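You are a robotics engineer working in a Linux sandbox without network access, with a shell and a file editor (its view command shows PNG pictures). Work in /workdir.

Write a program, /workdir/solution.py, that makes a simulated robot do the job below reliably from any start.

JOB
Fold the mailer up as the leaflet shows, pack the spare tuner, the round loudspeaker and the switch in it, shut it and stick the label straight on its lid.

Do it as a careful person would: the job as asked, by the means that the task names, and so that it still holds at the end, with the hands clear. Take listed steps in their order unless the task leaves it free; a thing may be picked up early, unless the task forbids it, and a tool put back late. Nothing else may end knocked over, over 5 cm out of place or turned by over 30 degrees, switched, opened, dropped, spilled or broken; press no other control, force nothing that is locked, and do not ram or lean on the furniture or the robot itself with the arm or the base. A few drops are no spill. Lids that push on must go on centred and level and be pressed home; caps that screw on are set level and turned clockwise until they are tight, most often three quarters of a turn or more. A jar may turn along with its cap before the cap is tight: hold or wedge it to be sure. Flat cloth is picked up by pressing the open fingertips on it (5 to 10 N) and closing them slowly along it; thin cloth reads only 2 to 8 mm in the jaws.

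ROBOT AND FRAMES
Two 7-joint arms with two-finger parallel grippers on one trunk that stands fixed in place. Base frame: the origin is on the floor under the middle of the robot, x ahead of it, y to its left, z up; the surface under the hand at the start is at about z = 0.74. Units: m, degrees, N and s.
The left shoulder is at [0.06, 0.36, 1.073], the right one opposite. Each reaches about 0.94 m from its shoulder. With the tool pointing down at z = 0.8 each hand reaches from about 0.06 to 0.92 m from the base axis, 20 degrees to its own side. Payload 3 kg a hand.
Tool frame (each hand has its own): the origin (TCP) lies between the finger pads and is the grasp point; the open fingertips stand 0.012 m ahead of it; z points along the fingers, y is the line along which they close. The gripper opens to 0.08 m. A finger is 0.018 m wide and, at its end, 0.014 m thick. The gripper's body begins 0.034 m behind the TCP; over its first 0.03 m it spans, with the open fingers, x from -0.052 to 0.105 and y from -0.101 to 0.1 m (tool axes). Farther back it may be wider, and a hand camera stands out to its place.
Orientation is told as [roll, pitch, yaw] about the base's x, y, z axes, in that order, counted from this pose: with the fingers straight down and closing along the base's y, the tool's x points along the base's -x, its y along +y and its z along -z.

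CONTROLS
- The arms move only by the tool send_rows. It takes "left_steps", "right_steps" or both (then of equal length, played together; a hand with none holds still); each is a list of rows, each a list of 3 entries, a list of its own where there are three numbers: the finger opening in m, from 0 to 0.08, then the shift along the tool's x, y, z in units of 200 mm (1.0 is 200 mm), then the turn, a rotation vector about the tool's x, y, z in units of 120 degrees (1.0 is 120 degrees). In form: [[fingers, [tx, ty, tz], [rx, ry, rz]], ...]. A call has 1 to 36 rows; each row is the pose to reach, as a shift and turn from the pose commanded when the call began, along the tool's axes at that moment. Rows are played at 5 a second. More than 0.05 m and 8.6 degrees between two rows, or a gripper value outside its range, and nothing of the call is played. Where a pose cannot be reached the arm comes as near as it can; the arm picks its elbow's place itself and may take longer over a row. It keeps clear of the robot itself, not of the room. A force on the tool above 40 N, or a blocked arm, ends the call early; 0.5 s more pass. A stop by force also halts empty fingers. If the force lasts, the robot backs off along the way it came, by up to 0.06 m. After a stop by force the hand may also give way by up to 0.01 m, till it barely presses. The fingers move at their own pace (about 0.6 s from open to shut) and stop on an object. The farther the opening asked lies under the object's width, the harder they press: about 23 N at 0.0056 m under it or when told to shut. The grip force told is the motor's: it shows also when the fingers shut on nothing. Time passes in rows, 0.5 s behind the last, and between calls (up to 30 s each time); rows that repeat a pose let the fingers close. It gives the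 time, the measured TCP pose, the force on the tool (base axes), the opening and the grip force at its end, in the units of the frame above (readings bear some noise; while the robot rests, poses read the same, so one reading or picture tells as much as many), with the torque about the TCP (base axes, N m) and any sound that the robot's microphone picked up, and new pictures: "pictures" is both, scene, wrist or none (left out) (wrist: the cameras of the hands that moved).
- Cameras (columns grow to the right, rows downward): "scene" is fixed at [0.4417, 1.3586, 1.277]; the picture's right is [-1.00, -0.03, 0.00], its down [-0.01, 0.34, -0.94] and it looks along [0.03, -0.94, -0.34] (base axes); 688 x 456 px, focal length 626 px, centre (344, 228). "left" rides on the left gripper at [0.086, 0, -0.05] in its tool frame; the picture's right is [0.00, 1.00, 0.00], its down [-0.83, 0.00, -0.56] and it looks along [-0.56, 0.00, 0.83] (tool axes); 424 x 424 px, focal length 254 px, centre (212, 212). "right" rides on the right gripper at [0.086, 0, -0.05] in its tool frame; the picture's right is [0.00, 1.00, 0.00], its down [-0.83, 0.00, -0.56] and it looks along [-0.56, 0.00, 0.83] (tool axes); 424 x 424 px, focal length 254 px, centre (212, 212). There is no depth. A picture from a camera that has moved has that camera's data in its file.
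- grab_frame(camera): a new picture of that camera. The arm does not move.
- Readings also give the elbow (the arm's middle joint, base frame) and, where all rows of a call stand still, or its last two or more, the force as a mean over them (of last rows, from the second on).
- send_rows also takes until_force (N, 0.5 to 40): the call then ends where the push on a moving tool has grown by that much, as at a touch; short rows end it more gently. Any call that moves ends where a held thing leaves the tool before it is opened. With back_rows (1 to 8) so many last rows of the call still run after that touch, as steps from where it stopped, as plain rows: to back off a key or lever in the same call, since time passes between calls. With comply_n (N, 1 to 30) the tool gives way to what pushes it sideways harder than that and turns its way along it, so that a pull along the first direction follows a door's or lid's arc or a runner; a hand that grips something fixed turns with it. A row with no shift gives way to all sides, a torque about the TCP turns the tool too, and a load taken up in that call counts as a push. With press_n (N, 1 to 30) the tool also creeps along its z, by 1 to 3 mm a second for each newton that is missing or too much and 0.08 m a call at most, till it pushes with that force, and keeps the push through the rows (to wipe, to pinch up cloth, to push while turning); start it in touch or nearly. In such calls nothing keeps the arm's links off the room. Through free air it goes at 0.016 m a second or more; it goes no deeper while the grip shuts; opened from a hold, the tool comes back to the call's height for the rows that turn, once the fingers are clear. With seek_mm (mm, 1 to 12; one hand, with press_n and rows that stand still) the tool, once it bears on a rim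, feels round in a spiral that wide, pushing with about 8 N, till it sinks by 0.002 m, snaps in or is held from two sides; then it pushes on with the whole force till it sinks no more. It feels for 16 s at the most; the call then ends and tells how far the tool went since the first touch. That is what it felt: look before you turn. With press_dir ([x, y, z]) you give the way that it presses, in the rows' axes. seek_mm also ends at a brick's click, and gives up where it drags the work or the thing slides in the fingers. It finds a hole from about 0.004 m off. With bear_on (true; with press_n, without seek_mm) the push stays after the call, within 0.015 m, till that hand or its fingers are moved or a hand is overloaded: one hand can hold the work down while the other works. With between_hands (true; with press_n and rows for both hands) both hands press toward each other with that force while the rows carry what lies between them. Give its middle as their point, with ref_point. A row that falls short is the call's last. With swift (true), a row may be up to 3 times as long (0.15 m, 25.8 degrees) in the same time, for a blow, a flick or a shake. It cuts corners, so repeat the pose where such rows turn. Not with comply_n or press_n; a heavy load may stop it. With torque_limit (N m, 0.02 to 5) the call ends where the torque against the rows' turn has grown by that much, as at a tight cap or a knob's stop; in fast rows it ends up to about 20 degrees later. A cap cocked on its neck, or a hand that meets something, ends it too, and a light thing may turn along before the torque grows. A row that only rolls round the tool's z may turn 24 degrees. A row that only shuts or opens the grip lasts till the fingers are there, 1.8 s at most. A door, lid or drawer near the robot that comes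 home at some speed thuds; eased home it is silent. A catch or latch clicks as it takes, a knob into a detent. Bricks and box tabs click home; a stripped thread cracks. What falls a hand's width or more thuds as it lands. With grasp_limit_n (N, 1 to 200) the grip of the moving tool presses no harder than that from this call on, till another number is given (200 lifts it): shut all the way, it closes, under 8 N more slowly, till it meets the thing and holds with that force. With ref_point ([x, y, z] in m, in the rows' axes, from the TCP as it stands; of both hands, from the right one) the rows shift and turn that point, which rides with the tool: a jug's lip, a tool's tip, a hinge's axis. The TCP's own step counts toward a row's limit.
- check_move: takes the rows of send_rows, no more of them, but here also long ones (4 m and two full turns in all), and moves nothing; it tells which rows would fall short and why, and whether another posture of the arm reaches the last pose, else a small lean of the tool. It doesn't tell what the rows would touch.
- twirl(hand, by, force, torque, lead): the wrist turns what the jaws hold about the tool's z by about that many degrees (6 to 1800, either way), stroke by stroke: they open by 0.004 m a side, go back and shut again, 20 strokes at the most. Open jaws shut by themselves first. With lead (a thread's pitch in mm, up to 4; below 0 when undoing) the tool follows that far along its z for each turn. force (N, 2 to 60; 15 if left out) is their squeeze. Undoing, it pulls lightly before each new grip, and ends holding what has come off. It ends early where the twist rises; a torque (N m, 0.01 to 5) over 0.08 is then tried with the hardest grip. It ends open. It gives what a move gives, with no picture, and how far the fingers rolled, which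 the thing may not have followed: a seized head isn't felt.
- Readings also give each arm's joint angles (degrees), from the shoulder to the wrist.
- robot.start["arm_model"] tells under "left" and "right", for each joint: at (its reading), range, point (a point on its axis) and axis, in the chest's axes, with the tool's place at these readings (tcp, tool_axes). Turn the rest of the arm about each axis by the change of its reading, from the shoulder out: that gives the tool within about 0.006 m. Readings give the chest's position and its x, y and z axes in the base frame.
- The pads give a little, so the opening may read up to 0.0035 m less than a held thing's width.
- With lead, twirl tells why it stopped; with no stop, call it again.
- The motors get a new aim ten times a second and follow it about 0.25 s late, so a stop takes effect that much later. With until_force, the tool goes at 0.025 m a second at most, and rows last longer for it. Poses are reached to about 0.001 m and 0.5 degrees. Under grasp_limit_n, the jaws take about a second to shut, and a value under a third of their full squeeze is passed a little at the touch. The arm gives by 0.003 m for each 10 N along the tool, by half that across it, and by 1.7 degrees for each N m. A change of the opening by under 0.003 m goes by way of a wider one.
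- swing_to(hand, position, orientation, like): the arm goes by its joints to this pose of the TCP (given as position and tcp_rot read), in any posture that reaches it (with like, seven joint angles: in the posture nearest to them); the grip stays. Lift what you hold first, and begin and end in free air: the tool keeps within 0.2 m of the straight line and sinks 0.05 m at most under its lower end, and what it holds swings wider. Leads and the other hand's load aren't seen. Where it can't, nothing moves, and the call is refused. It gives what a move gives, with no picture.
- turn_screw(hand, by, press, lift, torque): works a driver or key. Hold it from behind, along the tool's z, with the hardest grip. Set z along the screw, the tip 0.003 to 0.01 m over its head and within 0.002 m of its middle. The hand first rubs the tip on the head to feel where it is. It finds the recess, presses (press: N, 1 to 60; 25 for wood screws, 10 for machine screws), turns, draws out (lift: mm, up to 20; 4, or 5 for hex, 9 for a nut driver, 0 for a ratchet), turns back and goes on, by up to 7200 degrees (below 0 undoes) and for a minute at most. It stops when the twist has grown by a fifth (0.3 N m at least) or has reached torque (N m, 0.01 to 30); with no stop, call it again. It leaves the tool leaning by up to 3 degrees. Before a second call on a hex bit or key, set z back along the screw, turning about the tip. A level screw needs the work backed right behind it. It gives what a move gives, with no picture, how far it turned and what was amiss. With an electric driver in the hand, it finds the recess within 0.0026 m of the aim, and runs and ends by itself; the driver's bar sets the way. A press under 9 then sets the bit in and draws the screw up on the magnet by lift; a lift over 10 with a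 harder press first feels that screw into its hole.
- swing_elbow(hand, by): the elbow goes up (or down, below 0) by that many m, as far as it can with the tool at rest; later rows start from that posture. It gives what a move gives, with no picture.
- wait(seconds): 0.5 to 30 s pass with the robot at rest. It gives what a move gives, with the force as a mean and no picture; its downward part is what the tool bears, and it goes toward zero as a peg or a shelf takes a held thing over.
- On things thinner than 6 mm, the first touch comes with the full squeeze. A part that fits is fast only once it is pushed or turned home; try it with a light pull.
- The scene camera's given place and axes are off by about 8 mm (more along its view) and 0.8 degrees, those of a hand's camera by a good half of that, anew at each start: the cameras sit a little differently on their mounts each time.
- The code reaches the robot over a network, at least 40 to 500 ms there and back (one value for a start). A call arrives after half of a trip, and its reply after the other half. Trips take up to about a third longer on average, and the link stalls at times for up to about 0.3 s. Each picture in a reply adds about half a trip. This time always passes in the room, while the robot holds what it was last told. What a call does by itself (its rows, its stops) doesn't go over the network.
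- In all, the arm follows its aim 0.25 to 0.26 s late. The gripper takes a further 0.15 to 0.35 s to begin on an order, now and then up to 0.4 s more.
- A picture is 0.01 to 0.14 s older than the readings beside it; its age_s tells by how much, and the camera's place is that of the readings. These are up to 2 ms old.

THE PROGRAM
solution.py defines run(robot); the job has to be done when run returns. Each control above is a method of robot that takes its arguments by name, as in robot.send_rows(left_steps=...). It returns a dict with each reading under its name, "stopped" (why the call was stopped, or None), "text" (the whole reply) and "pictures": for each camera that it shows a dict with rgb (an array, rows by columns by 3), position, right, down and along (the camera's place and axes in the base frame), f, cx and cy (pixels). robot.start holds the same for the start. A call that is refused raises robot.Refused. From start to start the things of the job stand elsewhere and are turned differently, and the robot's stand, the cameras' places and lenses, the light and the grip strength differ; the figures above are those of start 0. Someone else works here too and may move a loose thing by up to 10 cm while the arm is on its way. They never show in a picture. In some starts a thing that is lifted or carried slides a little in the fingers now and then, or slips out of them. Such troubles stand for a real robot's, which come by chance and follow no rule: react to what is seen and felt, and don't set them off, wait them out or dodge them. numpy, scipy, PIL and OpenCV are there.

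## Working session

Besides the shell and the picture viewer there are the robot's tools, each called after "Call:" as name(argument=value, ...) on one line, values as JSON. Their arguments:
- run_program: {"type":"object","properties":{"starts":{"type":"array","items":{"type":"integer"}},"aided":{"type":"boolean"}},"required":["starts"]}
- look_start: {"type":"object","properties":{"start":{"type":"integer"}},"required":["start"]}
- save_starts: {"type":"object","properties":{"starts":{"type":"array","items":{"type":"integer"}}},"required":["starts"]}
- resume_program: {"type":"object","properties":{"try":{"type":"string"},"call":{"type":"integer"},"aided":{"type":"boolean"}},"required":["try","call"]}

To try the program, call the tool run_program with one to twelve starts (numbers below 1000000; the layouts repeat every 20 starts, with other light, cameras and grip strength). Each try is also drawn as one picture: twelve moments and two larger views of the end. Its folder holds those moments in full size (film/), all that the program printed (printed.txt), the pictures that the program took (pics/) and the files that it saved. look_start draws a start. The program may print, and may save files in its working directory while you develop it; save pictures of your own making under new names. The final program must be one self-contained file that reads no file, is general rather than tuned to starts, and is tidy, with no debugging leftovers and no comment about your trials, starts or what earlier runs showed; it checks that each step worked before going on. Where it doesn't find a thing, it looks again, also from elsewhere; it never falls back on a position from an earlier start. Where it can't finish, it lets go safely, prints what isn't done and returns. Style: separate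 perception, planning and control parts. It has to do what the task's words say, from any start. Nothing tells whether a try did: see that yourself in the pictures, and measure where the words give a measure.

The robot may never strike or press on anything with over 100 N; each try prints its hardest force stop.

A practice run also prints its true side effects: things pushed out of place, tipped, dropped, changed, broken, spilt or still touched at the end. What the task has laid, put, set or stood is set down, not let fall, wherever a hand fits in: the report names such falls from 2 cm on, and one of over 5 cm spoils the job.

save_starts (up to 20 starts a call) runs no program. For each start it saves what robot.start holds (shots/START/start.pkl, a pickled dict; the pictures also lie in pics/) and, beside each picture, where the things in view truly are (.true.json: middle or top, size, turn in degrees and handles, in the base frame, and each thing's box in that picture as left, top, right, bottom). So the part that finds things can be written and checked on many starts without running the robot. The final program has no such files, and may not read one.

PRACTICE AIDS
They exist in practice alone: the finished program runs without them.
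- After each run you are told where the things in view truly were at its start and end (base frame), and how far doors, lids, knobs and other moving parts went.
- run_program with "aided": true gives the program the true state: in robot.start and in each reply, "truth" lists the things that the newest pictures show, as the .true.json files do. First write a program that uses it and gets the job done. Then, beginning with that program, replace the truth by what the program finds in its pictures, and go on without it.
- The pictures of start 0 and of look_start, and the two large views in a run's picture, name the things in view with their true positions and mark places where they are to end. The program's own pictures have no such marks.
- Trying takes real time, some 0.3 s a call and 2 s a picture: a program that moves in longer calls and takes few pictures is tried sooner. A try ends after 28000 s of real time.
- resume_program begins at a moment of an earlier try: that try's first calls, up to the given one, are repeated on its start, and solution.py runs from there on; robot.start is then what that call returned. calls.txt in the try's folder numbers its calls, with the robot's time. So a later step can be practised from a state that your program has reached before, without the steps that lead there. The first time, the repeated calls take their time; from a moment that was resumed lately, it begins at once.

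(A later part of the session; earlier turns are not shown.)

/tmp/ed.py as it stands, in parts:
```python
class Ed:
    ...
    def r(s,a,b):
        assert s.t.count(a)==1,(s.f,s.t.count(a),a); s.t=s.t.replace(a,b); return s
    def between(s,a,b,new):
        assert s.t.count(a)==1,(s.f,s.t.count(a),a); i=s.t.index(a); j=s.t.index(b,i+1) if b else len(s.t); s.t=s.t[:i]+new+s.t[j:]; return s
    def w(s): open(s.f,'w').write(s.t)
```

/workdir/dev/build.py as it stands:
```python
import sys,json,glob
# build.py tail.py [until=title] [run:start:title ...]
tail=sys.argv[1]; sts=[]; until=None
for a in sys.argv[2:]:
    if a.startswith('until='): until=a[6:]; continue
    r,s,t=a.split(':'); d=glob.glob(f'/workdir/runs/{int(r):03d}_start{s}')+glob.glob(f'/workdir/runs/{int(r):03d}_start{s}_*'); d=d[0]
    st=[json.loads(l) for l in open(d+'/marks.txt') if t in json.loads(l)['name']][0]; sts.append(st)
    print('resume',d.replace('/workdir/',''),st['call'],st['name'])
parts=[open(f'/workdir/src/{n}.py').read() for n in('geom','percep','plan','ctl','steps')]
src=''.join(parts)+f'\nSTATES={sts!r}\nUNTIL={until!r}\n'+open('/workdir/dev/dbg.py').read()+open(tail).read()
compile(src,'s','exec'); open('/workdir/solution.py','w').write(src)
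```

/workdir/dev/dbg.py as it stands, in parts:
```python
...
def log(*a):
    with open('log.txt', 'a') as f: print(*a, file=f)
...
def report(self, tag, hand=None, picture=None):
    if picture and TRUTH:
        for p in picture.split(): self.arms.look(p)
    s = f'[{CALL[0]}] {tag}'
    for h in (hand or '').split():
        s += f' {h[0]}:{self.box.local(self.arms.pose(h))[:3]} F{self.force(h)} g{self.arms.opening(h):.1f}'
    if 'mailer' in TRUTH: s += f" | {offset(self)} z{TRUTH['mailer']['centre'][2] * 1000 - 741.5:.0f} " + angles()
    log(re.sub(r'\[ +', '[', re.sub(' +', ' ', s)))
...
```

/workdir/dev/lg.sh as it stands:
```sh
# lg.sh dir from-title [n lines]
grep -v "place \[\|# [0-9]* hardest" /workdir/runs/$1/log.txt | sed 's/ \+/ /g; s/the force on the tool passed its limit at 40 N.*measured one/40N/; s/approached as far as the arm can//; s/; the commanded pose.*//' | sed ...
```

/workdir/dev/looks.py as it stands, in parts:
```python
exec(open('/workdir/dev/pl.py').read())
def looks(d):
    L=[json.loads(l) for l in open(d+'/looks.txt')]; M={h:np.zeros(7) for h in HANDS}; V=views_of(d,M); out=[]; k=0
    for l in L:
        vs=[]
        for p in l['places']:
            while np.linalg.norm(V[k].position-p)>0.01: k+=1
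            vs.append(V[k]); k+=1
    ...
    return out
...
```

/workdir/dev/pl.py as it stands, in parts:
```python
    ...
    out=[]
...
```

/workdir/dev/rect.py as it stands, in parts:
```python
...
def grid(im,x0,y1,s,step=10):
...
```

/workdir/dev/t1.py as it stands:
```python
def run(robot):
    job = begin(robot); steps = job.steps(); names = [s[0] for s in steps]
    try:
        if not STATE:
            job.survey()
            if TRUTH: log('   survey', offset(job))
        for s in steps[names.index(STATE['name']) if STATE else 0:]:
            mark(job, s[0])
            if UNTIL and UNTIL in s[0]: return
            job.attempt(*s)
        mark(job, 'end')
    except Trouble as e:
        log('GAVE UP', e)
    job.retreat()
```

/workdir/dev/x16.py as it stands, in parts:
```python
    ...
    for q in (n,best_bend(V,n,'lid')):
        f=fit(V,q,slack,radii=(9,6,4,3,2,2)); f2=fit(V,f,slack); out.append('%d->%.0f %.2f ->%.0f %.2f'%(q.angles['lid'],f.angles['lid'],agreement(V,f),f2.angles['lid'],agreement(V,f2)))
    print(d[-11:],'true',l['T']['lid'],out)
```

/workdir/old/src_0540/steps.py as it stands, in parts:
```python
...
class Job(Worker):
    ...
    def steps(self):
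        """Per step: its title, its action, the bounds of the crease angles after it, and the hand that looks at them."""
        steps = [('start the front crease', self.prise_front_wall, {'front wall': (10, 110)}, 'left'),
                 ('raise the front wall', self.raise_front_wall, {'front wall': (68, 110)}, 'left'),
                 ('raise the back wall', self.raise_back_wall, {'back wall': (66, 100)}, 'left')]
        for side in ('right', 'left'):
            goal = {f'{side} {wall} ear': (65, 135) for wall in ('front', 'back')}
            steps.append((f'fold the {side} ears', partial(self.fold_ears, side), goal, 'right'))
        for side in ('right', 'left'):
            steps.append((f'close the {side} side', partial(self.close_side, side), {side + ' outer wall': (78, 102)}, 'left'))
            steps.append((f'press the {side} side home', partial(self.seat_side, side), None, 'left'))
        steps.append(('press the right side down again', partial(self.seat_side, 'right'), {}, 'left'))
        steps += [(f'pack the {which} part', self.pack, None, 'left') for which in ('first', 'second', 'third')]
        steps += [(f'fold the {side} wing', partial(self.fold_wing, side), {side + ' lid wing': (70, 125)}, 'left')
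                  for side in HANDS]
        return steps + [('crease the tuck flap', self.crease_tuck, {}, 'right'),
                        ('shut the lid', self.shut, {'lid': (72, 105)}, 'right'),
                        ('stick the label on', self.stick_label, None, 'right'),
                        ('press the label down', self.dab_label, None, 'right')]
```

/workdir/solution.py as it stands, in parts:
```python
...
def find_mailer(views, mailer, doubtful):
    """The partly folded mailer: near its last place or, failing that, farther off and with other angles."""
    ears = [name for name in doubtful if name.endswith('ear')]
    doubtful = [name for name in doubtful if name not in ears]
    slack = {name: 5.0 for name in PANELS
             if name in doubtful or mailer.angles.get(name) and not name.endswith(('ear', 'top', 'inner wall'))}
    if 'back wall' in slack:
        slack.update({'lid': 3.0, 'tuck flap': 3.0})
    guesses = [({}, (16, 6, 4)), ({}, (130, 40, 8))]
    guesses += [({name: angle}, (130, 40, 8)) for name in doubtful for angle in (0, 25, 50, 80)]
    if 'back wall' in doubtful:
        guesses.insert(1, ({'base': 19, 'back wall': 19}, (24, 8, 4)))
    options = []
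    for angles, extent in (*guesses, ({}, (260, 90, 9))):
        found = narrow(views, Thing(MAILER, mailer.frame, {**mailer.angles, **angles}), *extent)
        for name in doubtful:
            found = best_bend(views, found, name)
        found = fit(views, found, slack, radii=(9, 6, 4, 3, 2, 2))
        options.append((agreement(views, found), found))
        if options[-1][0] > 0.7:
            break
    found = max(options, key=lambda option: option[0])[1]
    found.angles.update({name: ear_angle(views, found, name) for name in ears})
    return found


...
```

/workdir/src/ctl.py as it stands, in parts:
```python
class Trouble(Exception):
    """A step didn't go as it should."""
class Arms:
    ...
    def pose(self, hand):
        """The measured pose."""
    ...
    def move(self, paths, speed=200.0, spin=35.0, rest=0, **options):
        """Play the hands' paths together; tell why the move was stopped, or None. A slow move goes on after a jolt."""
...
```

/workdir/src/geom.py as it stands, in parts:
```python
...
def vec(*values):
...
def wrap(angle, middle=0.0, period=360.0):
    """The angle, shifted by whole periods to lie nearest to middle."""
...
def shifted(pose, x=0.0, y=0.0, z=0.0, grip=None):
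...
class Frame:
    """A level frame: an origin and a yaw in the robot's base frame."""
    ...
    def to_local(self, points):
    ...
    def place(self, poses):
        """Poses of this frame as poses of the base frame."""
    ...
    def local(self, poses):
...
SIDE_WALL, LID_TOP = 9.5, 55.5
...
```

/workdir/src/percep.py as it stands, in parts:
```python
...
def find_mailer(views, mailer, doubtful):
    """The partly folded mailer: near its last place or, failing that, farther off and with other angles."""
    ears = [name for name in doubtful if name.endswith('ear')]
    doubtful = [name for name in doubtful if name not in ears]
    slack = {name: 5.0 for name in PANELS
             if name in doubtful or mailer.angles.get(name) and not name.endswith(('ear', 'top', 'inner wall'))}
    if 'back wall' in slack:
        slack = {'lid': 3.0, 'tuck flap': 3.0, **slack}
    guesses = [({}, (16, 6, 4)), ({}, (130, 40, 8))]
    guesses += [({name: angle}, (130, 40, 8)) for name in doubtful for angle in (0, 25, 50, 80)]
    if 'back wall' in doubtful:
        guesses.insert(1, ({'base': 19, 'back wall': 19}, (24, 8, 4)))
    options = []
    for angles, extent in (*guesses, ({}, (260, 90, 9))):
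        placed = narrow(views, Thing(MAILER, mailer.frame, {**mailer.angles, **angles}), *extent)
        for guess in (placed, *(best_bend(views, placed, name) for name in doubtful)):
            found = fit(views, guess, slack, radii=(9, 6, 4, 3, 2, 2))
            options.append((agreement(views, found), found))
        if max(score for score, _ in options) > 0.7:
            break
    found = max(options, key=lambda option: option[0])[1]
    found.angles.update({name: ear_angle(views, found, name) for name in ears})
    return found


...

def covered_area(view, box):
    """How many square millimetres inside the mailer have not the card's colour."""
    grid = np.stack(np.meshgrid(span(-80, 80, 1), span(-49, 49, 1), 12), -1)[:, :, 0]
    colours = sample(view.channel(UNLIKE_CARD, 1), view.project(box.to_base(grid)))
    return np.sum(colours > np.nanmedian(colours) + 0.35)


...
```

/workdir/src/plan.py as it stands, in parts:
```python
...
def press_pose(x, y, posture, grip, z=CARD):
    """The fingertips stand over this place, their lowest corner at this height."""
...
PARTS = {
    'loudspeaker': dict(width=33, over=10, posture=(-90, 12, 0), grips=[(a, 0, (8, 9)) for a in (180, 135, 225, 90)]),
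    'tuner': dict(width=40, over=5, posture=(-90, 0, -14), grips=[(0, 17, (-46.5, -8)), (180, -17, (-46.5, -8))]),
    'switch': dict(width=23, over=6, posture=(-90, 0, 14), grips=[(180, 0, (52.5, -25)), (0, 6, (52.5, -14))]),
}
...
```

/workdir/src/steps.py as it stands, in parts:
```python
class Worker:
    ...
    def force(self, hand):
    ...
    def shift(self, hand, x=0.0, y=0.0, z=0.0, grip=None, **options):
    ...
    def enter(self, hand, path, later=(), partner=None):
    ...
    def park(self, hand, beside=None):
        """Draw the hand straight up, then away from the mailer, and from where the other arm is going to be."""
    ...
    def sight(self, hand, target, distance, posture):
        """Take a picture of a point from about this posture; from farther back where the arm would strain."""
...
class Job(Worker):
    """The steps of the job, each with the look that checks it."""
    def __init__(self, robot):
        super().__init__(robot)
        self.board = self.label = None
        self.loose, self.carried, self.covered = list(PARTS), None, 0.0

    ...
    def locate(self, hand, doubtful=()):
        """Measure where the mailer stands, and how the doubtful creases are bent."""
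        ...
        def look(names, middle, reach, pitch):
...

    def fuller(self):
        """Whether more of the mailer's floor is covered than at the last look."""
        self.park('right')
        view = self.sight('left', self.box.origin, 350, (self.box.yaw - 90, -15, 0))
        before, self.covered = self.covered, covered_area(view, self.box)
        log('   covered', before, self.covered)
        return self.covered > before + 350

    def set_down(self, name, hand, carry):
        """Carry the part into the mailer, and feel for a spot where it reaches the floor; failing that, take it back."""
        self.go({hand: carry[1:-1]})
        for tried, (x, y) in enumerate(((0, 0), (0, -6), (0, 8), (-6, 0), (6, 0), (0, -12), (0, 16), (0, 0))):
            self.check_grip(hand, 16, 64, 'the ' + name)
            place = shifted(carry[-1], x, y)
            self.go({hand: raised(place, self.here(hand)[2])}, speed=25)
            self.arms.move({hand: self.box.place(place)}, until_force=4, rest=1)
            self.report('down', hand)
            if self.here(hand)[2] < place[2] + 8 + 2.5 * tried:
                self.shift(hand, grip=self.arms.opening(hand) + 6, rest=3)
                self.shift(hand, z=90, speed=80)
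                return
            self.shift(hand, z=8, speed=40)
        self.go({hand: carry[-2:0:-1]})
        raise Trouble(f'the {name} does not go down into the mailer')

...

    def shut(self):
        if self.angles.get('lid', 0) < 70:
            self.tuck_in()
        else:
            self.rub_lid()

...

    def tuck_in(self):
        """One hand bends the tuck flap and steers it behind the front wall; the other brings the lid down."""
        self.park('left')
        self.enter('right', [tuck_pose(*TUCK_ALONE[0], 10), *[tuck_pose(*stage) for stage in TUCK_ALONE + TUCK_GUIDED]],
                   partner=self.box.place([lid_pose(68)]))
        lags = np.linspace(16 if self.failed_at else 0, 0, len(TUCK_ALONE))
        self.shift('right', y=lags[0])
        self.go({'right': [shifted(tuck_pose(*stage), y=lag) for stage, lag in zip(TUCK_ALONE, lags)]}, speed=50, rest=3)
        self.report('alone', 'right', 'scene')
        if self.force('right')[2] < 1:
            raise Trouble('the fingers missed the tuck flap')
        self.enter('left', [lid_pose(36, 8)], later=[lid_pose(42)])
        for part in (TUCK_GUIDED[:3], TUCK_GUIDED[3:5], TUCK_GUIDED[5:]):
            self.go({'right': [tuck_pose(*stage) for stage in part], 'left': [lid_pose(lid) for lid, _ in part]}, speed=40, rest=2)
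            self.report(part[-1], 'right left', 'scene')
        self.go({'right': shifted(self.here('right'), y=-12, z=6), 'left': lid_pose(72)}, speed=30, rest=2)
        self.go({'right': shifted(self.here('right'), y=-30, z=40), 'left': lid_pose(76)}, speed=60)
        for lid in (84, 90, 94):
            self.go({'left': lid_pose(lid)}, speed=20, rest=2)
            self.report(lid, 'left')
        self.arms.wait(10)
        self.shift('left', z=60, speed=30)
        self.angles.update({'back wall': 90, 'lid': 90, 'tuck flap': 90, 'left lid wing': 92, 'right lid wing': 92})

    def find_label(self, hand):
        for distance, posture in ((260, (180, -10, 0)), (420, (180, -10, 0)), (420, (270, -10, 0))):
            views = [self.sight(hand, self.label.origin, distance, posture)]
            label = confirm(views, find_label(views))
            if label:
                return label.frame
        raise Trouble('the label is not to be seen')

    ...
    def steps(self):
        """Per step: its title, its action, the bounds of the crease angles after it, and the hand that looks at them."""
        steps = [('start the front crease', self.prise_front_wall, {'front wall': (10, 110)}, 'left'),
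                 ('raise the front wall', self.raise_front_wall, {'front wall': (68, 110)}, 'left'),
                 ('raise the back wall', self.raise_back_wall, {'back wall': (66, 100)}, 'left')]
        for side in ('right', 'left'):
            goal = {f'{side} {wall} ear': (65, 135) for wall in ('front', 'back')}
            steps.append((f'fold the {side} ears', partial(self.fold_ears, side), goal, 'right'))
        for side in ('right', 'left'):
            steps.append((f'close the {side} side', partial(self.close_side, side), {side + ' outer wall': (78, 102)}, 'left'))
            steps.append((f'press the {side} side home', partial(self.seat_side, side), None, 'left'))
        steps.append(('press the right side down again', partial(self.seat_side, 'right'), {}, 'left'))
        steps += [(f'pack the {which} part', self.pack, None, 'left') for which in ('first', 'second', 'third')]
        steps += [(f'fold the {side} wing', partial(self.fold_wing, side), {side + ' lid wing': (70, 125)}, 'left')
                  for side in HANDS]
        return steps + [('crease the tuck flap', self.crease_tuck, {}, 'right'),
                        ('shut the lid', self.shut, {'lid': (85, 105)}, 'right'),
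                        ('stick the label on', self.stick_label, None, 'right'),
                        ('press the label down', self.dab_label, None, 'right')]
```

```bash
cd /workdir; sed -i "s/q.angles\['lid'\]/q.angles.get('lid',0)/" dev/x16.py; python dev/x16.py
```

```text
/072_start1 true -1.4 ['0->-1 0.87 ->-1 0.87', '0->-1 0.87 ->-1 0.87']
/072_start1 true -0.2 ['0->1 0.88 ->1 0.88', '0->1 0.88 ->1 0.88']
/072_start1 true -1.3 ['0->-1 0.86 ->-1 0.86', '0->-1 0.86 ->-1 0.86']
/072_start3 true 91.3 ['90->89 0.95 ->89 0.95', '76->83 0.93 ->89 0.94']
/072_start3 true 91.3 ['90->88 0.92 ->88 0.91', '76->80 0.91 ->88 0.92']
/072_start3 true 91.3 ['90->88 0.95 ->88 0.94', '76->88 0.94 ->88 0.94']
/072_start4 true 91.9 ['90->90 0.91 ->90 0.91', '76->80 0.86 ->90 0.91']
/072_start4 true 91.9 ['90->90 0.90 ->90 0.90', '76->80 0.84 ->80 0.85']
/072_start4 true 92.0 ['90->89 0.90 ->89 0.89', '76->81 0.84 ->81 0.84']
/073_start2 true 91.2 ['90->90 0.93 ->90 0.92', '76->90 0.92 ->90 0.92']
/073_start4 true 91.8 ['90->92 0.88 ->92 0.89', '76->80 0.83 ->81 0.82']
/073_start6 true 82.2 ['90->85 0.92 ->80 0.93', '76->80 0.92 ->80 0.93']
/073_start7 true 91.2 ['90->90 0.93 ->90 0.93', '76->80 0.86 ->80 0.86']
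074_start12 true 91.3 ['90->89 0.94 ->89 0.94', '76->89 0.94 ->89 0.94']
074_start16 true 91.2 ['90->89 0.95 ->89 0.95', '76->89 0.95 ->89 0.95']
074_start17 true 91.2 ['90->91 0.95 ->91 0.96', '80->91 0.96 ->91 0.96']
/074_start2 true 91.2 ['90->89 0.87 ->89 0.87', '76->89 0.87 ->89 0.87']
/075_start0 true 91.2 ['90->91 0.94 ->91 0.94', '76->91 0.93 ->91 0.93']
075_start11 true 91.2 ['90->85 0.94 ->84 0.94', '76->84 0.94 ->84 0.95']
075_start16 true 91.2 ['90->89 0.94 ->89 0.94', '76->80 0.87 ->89 0.94']
/075_start8 true 91.2 ['90->91 0.94 ->91 0.94', '80->91 0.94 ->91 0.94']
/076_start1 true 91.2 ['90->91 0.95 ->91 0.95', '72->92 0.90 ->92 0.90']
076_start13 true 91.2 ['90->90 0.78 ->90 0.79', '76->79 0.75 ->79 0.76']
076_start13 true 91.2 ['68->82 0.82 ->83 0.82', '76->83 0.83 ->90 0.83']
076_start16 true 91.2 ['90->84 0.92 ->84 0.93', '80->79 0.91 ->79 0.91']
/076_start3 true 91.2 ['90->89 0.94 ->89 0.94', '76->89 0.93 ->89 0.93']Traceback (most recent call last):
  File "/workdir/dev/x16.py", line 3, in <module>
    for l in looks(d):
             ~~~~~^^^
  File "<string>", line 3, in looks
FileNotFoundError: [Errno 2] No such file or directory: '/workdir/runs/078_start11/looks.txt'
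```

```bash
cd /workdir; python - <<'E'
exec(open('/workdir/dev/pl.py').read())
for d in sorted(glob.glob('runs/07[2-6]*')):
    for s in map(json.loads,open(d+'/marks.txt')):
        if s['name']=='shut the lid':
            L=[l for l in map(json.loads,open(d+'/looks.txt')) if l['call']<=s['call']][-1]; b=Frame(*L['true'])
            print(d[-11:],[(k.split()[-1][:4],b.to_local(vec(*t['centre'])*1000).round().tolist(),round(wrap(t['yaw']-b.yaw))) for k,t in s['truth'].items() if k.endswith(('tuner','switch','loudspeaker'))],[s['truth']['mailer '+n]['now'] for n in('left lid wing','right lid wing')])
E
W=250 sh dev/lg.sh 073_start6 'shut the lid' 45 | grep -v "pull \|split" | sed 's/bw=[0-9]* fw=[0-9]* //; s/ [lr]\(be\|fe\|iw\|ow\|wt\)=[0-9]*//g' | head -24;  W=250 sh dev/lg.sh 083_start19 'shut the lid' 12 | grep -v "pull \|split" | sed 's/bw=[0-9]* fw=[0-9]* //; s/ [lr]\(be\|fe\|iw\|ow\|wt\)=[0-9]*//g'
```

```text
/072_start1 [('tune', [-44.0, -7.0, 10.0], 180), ('loud', [8.0, 9.0, 14.0], 45), ('swit', [51.0, -9.0, 12.0], 90)] [96.1, 96.4]
/072_start3 [('tune', [-48.0, -6.0, 10.0], 180), ('loud', [5.0, 8.0, 14.0], 26), ('swit', [48.0, -6.0, 12.0], 92)] [98.5, 94.2]
/072_start4 [('tune', [-43.0, 4.0, 10.0], -2), ('loud', [15.0, 12.0, 14.0], 32), ('swit', [52.0, -6.0, 14.0], 90)] [95.4, 95.4]
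/073_start2 [('tune', [-43.0, 4.0, 10.0], -3), ('loud', [6.0, 7.0, 14.0], -112), ('swit', [50.0, -15.0, 12.0], -90)] [96.9, 97.3]
/073_start4 [('tune', [-46.0, -5.0, 10.0], -179), ('loud', [10.0, 15.0, 14.0], 55), ('swit', [51.0, -7.0, 12.0], 91)] [93.8, 92.8]
/073_start6 [('tune', [-54.0, -3.0, 10.0], -176), ('loud', [-4.0, 11.0, 14.0], 131), ('swit', [47.0, -15.0, 12.0], -91)] [95.6, 95.8]
/073_start7 [('tune', [-46.0, -5.0, 10.0], 179), ('loud', [6.0, 6.0, 14.0], 168), ('swit', [50.0, -8.0, 12.0], 88)] [95.9, 97.4]
074_start12 [('tune', [-48.0, 3.0, 10.0], 1), ('loud', [-3.0, 10.0, 14.0], -131), ('swit', [47.0, -11.0, 12.0], -88)] [96.3, 95.2]
074_start16 [('tune', [-43.0, 6.0, 10.0], 2), ('loud', [8.0, 11.0, 14.0], -125), ('swit', [52.0, -11.0, 12.0], -90)] [97.4, 97.7]
074_start17 [('tune', [-43.0, 8.0, 10.0], -7), ('loud', [15.0, 11.0, 14.0], -58), ('swit', [55.0, -13.0, 12.0], -90)] [98.1, 95.4]
/074_start2 [('tune', [-45.0, 4.0, 10.0], 0), ('loud', [1.0, 16.0, 14.0], -163), ('swit', [52.0, -13.0, 12.0], -90)] [94.2, 97.1]
/075_start0 [('tune', [-46.0, 3.0, 10.0], 0), ('loud', [-1.0, 8.0, 14.0], -82), ('swit', [50.0, -14.0, 12.0], -91)] [95.8, 97.1]
075_start11 [('tune', [-46.0, 3.0, 10.0], 1), ('loud', [6.0, 16.0, 14.0], -17), ('swit', [52.0, -15.0, 12.0], -90)] [95.1, 93.6]
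075_start16 [('tune', [-47.0, 4.0, 10.0], 0), ('loud', [-2.0, 12.0, 14.0], -112), ('swit', [47.0, -13.0, 12.0], -90)] [96.5, 98.1]
/075_start8 [('tune', [-42.0, -4.0, 10.0], 178), ('loud', [5.0, 8.0, 14.0], -87), ('swit', [50.0, -13.0, 12.0], -91)] [96.7, 94.9]
/076_start1 [('tune', [-46.0, -10.0, 10.0], 177), ('loud', [8.0, -0.0, 14.0], 28), ('swit', [51.0, -16.0, 12.0], 87)] [89.1, 98.4]
076_start13 [('tune', [-48.0, -10.0, 10.0], 175), ('loud', [4.0, 1.0, 14.0], 172), ('swit', [49.0, -17.0, 12.0], 88)] [87.7, 96.2]
076_start16 [('tune', [-48.0, -0.0, 10.0], -3), ('loud', [7.0, 7.0, 14.0], -114), ('swit', [51.0, -9.0, 12.0], -92)] [96.3, 96.0]
/076_start3 [('tune', [-45.0, -5.0, 10.0], -180), ('loud', [14.0, 11.0, 14.0], 37), ('swit', [54.0, -7.0, 12.0], 90)] [96.1, 94.6]
== shut the lid call 530 clock 1231.7
 posture right [ 69. 2. -28. 127. -14. 41. 51.] strain 3.2 [0.2 0.1 0. 0. 0. 0. 2.4 0. 0.1 0. ]
[536] alone r:[28.1 -50.6 128.6] F[-0.5 -1.2 3. ] g40.0 | d(0.5,0.1,0.7) z-0 llw=96 l=36 rlw=96 tf=90
[542] (50, 114) r:[28.3 -50.6 100.8] F[0. -4.3 0. ] g39.6 l:[-27.9 28.4 102.3] F[0.9 3.4 5.3] g40.6 | d(-0.4,2.9,0.5) z-0 llw=96 l=48 rlw=96 tf=106
[544] (62, 115) r:[29.4 -55.9 80.1] F[-0.9 -4.1 -0.2] g39.9 l:[-27.6 21.2 92.9] F[1.2 3.7 3.5] g40.7 | d(0.5,4.0,0.9) z-0 llw=96 l=61 rlw=96 tf=106
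[546] (68, 112) r:[29.2 -58.2 70.6] F[0.7 -3.5 -0.5] g40.0 l:[-27.7 17.6 88.8] F[0.8 2.6 3.7] g40.4 | d(0.3,4.1,1.1) z-0 llw=96 l=66 rlw=96 tf=104
[549] 84 l:[-27.3 11.6 77. ] F[-1.7 0.1 4.5] g40.4 | d(0.3,3.4,1.3) z-0 llw=96 l=82 rlw=96 tf=97
[550] 90 l:[-27.1 10.7 77. ] F[-0.8 -0.4 16. ] g40.4 | d(0.3,3.5,1.3) z-0 llw=96 l=82 rlw=96 tf=97
[551] 94 l:[-27.1 10.6 76.7] F[-4.1 -1.8 26.5] g40.4 | d(0.3,3.5,1.3) z-0 llw=96 l=82 rlw=96 tf=96
[563] LOCATED 0.93 d(0.7,-0.6,0.6) l=82/80
== stick the label on call 563 clock 1295.3
 label grips [(14.0, 'right', 56, -50), (16.5, 'right', 46, -50), (26.7, 'left', 46, 30)]
 posture right [-20. -25. -14. 159. 51. 75. 6.] strain 9.8 [1.5 0. 0. 0. 0. 0. 0.1 6.3 1.9 0. ]
[575] 1320.8 gripped [ 5. -19.8 12.7] F[ 0.2 2.1 15.3] g0.5 label [-0.2 -0.5 9. ] 0 tilt 0 [0.815, 0.834]
[612] 1515.5 waited [ 3.6 -24. 18.2] F[-0.1 0. 0.1] g0.5 label [-4.8 -3.8 12. ] 0 tilt 8 [0.815, 0.839]
[614] 1519.8 up [ 3.8 -23.8 68.8] F[-1. -0.1 0.1] g0.5 label [-3.8 -4. 58. ] 0 tilt 17 [0.857, 0.89]
[618] 1531.3 laid [ 5. -27.6 27.9] F[ 3.8 -5.3 19.4] g0.5 label [-2.4 -4.8 19.5] 0 tilt 12 [0.802, 0.828]
[627] pressed l:[12.8 19.7 72.7] F[-1.7 -3.3 9.7] g14.0 | d(0.4,-0.4,0.7) z-0 llw=126 l=92 rlw=96 tf=88
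[629] 1553.8 off [ 5.4 -50.7 40.3] F[0.2 0.1 0. ] g6.7 label [-2.4 -6.8 0.5] 0 tilt 3 [0.794, 0.797]
 label at [-2.5 -6.3 0. ] -0.7
== press the label down call 640 clock 1574.0
 label at [-2.5 -6.3 0. ] -0.7
[648] pressed l:[13. 15. 69.4] F[-2.9 -2.9 9.1] g0.1 | d(0.6,-1.0,0.8) z-0 llw=128 l=92 tf=87
[650] pressed l:[-13.2 15.2 69.5] F[-1.8 -4.2 9.4] g0.1 | d(0.9,-0.4,0.6) z-0 llw=128 l=92 tf=87
== shut the lid call 610 clock 1312.9
 posture right [ 53. 9. -21. 118. -12. 45. 60.] strain 3.7 [0.3 0. 0. 0. 0. 0. 1.5 0. 0.1 0. ]
[616] alone r:[27.2 -49.6 128.6] F[0.4 -0.7 2.8] g39.5 | d(0.6,2.6,0.3) z-0 llw=98 l=32 rlw=96 tf=92
[621] (50, 114) r:[28.3 -51.1 100. ] F[-1.4 -3.5 0.6] g39.6 l:[-28.5 28.1 102. ] F[0.4 1.8 4.5] g40.4 | d(1.0,1.4,0.8) z-0 llw=98 l=46 rlw=96 tf=111
[623] (62, 115) r:[28.5 -55.7 79.5] F[0.2 -2.9 -0.3] g39.5 l:[-27.8 21. 93.5] F[-0.2 3.4 3.5] g40.2 | d(1.5,1.7,0.8) z-0 llw=98 l=58 rlw=96 tf=112
[625] (68, 112) r:[27.8 -57.9 70.3] F[0.4 -2.4 -0. ] g39.5 l:[-27.9 18. 89.8] F[-0.2 2.5 2.6] g40.7 | d(1.2,2.8,0.5) z-0 llw=98 l=64 rlw=96 tf=109
[628] 84 l:[-28.3 10.7 76.7] F[0.7 0.8 3. ] g40.3 | d(1.0,2.0,0.8) z-0 llw=98 l=81 rlw=96 tf=98
[629] 90 l:[-28. 9.6 76.8] F[-2.7 -3.3 13.5] g40.2 | d(1.1,1.6,0.7) z-0 llw=98 l=81 rlw=96 tf=97
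[630] 94 l:[-28. 9.6 76.6] F[-0.7 -4.1 19.7] g40.2 | d(1.1,1.6,0.8) z-0 llw=98 l=81 rlw=96 tf=97
[643] LOCATED 0.93 d(1.0,0.0,-0.1) l=82/83
== stick the label on call 643 clock 1375.3
```

```bash
cd /workdir; W=100 sh dev/lg.sh 083_start19 'pack the first' 32 | grep -v "split\|fit\|grips\|LOCATED"; W=100 sh dev/lg.sh 073_start6 'pack the' 22 | grep -v "split\|fit\|grips\|LOCATED"; grep -h "lies tuner" runs/08[1-3]*/log.txt | tr '\n' ' '; grep -n "^TUNER" src/geom.py
```

```text
== pack the first part call 379 clock 902.8
 lever 8.29 10.00
 seen tuner [-5.6 0.5 0. ] 0.2
[396] held l:[-313.9 81.6 23.5] F[0. -0. 0.] g39.1 | d(0.4,0.0,0.1) z-0 bw=88 fw=90 lbe=89 lfe=90 li
[399] down l:[-40.4 -23.4 25.6] F[0.9 0.5 -0.7] g39.1 | d(0.4,0.1,0.1) z-0 bw=88 fw=90 lbe=89 lfe=90
 lies tuner [-44. -1.5 3. ] 90
 covered 0.0 2992
== pack the second part call 413 clock 955.4
 lever 8.33 10.07
 seen loudspeaker [-0.2 -0.8 0. ] 163.2
[431] held l:[-396.6 81.6 28. ] F[-0.1 0.1 0.1] g33.0 | d(0.4,-0.4,-0.1) z-0 lbe=89 lfe=90 liw=86 lo
[434] down l:[8.1 8. 27.8] F[0.3 -0.3 -0.4] g33.0 | d(0.5,-0.1,-0.0) z-0 bw=88 fw=90 lbe=89 liw=86 l
 lies loudspeaker [ 7.6 10.2 3. ] -76
 covered 2992 4103
== pack the third part call 449 clock 1010.9
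 lever 8.23 9.96
== pack the loudspeaker call 352 clock 872.2
 seen loudspeaker [ 0.5 -0.3 0. ] -39.9
[370] held r:[-276.6 -155.7 28.3] F[0.3 -0.2 0.1] g32.6 | d(-0.1,-0.4,1.2) z-0 bw=88 fw=90 lfe=90 li
[372] down r:[3.6 5.3 29.2] F[-1. 0.5 -1.6] g32.7 | d(-0.1,-0.6,1.0) z-0 bw=88 fw=90 liw=87 low=90 l
 lies loudspeaker [3.4 7.3 3. ] 132
 lies_at [0.57, 0.6, 0.65]
== pack the tuner call 378 clock 916.0
 seen tuner [-3.3 -0.2 0. ] 179.6
[396] held r:[-210.2 -199.2 23.2] F[-0. -0.1 0.2] g39.2 | d(-0.1,-0.3,1.3) z-0 bw=88 fw=90 lfe=90 li
 # 398 stopped in row 3 (right hand): the force on the tool changed by as much as was asked
[398] down r:[-40.1 -16.4 26.9] F[1. -0.4 0.5] g39.2 | d(-0.1,-0.5,1.1) z-0 bw=88 fw=90 lfe=90 liw=8
 lies tuner [-44.4 -3.4 3. ] -91
 lies_at [0.53, 0.54, 0.55]
== pack the switch call 404 clock 962.4
 lever 2.38 0.88
 check left left hand would fall short: row 21, 22, 23, 24, 25, 26, 27, 28, 29, 30, 31, 32, 33 (row 
   lies tuner [-46.  -5.   3.] -90    lies tuner [-55.8  -3.    3. ] 97    lies tuner [-51.    3.5   3. ] 86    lies tuner [-47.   -3.7   3. ] 90    lies tuner [-45.  -11.1   3. ] -90    lies tuner [-41.    0.4   3. ] 89    lies tuner [-45.3 -11.3   3. ] -90    lies tuner [-44.   -1.5   3. ] 90    lies tuner [-48.6  -8.6   3. ] -91 223:TUNER = oblong(59.5, -19.5, 19.5)
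```

```bash
cd /workdir; cat > /tmp/e.py <<'E'
exec(open('/workdir/dev/ed.py').read())
Ed('percep').r("        slack = {'lid': 3.0, 'tuck flap': 3.0, **slack}\n","        slack.update({'lid': 3.0, 'tuck flap': 3.0})\n")\
.r('''def covered_area(view, box):
    """How many square millimetres inside the mailer have not the card's colour."""''','''def covered_spots(view, box):
    """The square millimetres inside the mailer that have not the card's colour, as points of its frame."""''')\
.r("    return np.sum(colours > np.nanmedian(colours) + 0.35)","    return grid[colours > np.nanmedian(colours) + 0.35]").w()
Ed('steps').between("    def shut(self):\n","    def tuck_in(self):\n","").r("def tuck_in(self):","def shut(self):").r("{'lid': (85, 105)}, 'right'),\n","{'lid': (72, 105)}, 'right'),\n                        ('press the lid home', self.press_lid, {}, 'right'),\n")\
.r("    def find_label(self, hand):",'''    def press_lid(self):
        """Feel whether the lid is down; one that is caught on something is worked to and fro."""
        spot = press_pose(0, -30, (-90, 0, 0), 40, LID_TOP)
        self.park('right')
        self.enter('left', [shifted(spot, z=35)], [spot])
        self.arms.move({'left': self.box.place(shifted(spot, z=-3))}, until_force=6)
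        for x, y in ((0, 0), (6, 0), (-12, 0), (6, -6), (0, 6)) * 2:
            self.shift('left', x, y, np.clip(0.35 * (self.force('left')[2] - 14), -4, 2), speed=20, rest=2)
            self.report('rub', 'left')
            if self.box.local(self.arms.pose('left'))[2] < spot[2] + 5:
                self.shift('left', z=50, speed=30)
                return
        raise Trouble('the lid stays ajar')

    def find_label(self, hand):''')\
.between("    def fuller(self):","    def set_down(",'''    def look_inside(self):
        self.park('right')
        return covered_spots(self.sight('left', self.box.origin, 350, (self.box.yaw - 90, -15, 0)), self.box)

    def fuller(self):
        """Whether more of the mailer's floor is covered than at the last look."""
        before, self.covered = self.covered, len(self.look_inside())
        log('   covered', before, self.covered)
        return self.covered > before + 350

    def clear_sides(self):
        """With a light touch on its top, draw in a part that lies where a wing of the lid comes down."""
        for _ in range(3):
            spots = self.look_inside()
            sides = [side for side in (-1, 1) if np.sum(side * spots[:, 0] > 71) > 40]
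            log('   spots', np.percentile(spots[:, 0], (0.5, 99.5)), np.percentile(spots[:, 1], 0.5), sides)
            if not sides:
                return
            spot = press_pose(52 * sides[0], -14, (-90, 0, 0), 0, 14)
            self.enter('left', [shifted(spot, z=45)], [spot])
            self.arms.move({'left': self.box.place(spot)}, until_force=2)
            self.shift('left', z=0.3 * (self.force('left')[2] - 2.5), speed=10, rest=2)
            self.report('touch', 'left')
            self.shift('left', x=-7 * sides[0], speed=10, rest=2)
            self.report('drawn', 'left')
            self.shift('left', z=70, speed=60)
            self.locate('left')

''').r("""for which in ('first', 'second', 'third')]
""","""for which in ('first', 'second', 'third')]
        steps.append(('clear the sides for the wings', self.clear_sides, None, 'left'))
""").r("list(PARTS), None, 0.0","list(PARTS), None, 0").w()
E
python /tmp/e.py; cat dev/ed.py; cat > dev/t4.py <<'E'
_run=None
E
cp dev/t1.py dev/t4.py; cat >> dev/t4.py <<'E'
_pick=Job.pick_up
def pick(self,name,part):
    if name=='tuner' and abs(self.arms.robot.start['left_position'][0]*1e4)%2<1.5:
        PARTS['tuner']['grips']=[(0, 17, (-52, -8)), (180, -17, (-52, -8))]; log('   FORCED')
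    return _pick(self,name,part)
Job.pick_up=pick
E
python dev/build.py dev/t4.py; cat dev/dryall.sh; sed -n '/def clear_sides/,/def set_down/p' src/steps.py | head -5; grep -n "def shut" -A3 src/steps.py
```

```text
class Ed:
    def __init__(s,n): s.f=f'/workdir/{n}' if '/' in n else f'/workdir/src/{n}.py'; s.t=open(s.f).read()
    def r(s,a,b):
        assert s.t.count(a)==1,(s.f,s.t.count(a),a); s.t=s.t.replace(a,b); return s
    def between(s,a,b,new):
        assert s.t.count(a)==1,(s.f,s.t.count(a),a); i=s.t.index(a); j=s.t.index(b,i+1) if b else len(s.t); s.t=s.t[:i]+new+s.t[j:]; return s
    def w(s): open(s.f,'w').write(s.t)
cd /workdir; export OMP_NUM_THREADS=1 OPENBLAS_NUM_THREADS=1
(python dev/dry.py 0 1 2 3 4 5 6 7 8 9 > /tmp/d1.txt 2>&1 & python dev/dry.py 10 11 12 13 14 15 16 17 18 19 > /tmp/d2.txt 2>&1; wait)
cat /tmp/d1.txt /tmp/d2.txt | grep -v "strain shut left\|strain lay_label [a-z]* 2[0-4]\|shut:apart': [89].}\|lifter\|raise_front_wall\|raise the front wall \[[^{]*$\| s$\|strain .* [34]\.[0-9] \[\|\] *$.x" | sed "s/ \+/ /g; s/'lay_label:apart': 5[0-9]//" | grep -v "^ [a-z ]* \[[-0-9, ]*\] *\({}\)\? *$" | cut -c1-150
    def clear_sides(self):
        """With a light touch on its top, draw in a part that lies where a wing of the lid comes down."""
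        for _ in range(3):
            spots = self.look_inside()
            sides = [side for side in (-1, 1) if np.sum(side * spots[:, 0] > 71) > 40]
614:    def shut(self):
615-        """One hand bends the tuck flap and steers it behind the front wall; the other brings the lid down."""
616-        self.park('left')
617-        self.enter('right', [tuck_pose(*TUCK_ALONE[0], 10), *[tuck_pose(*stage) for stage in TUCK_ALONE + TUCK_GUIDED]],
```

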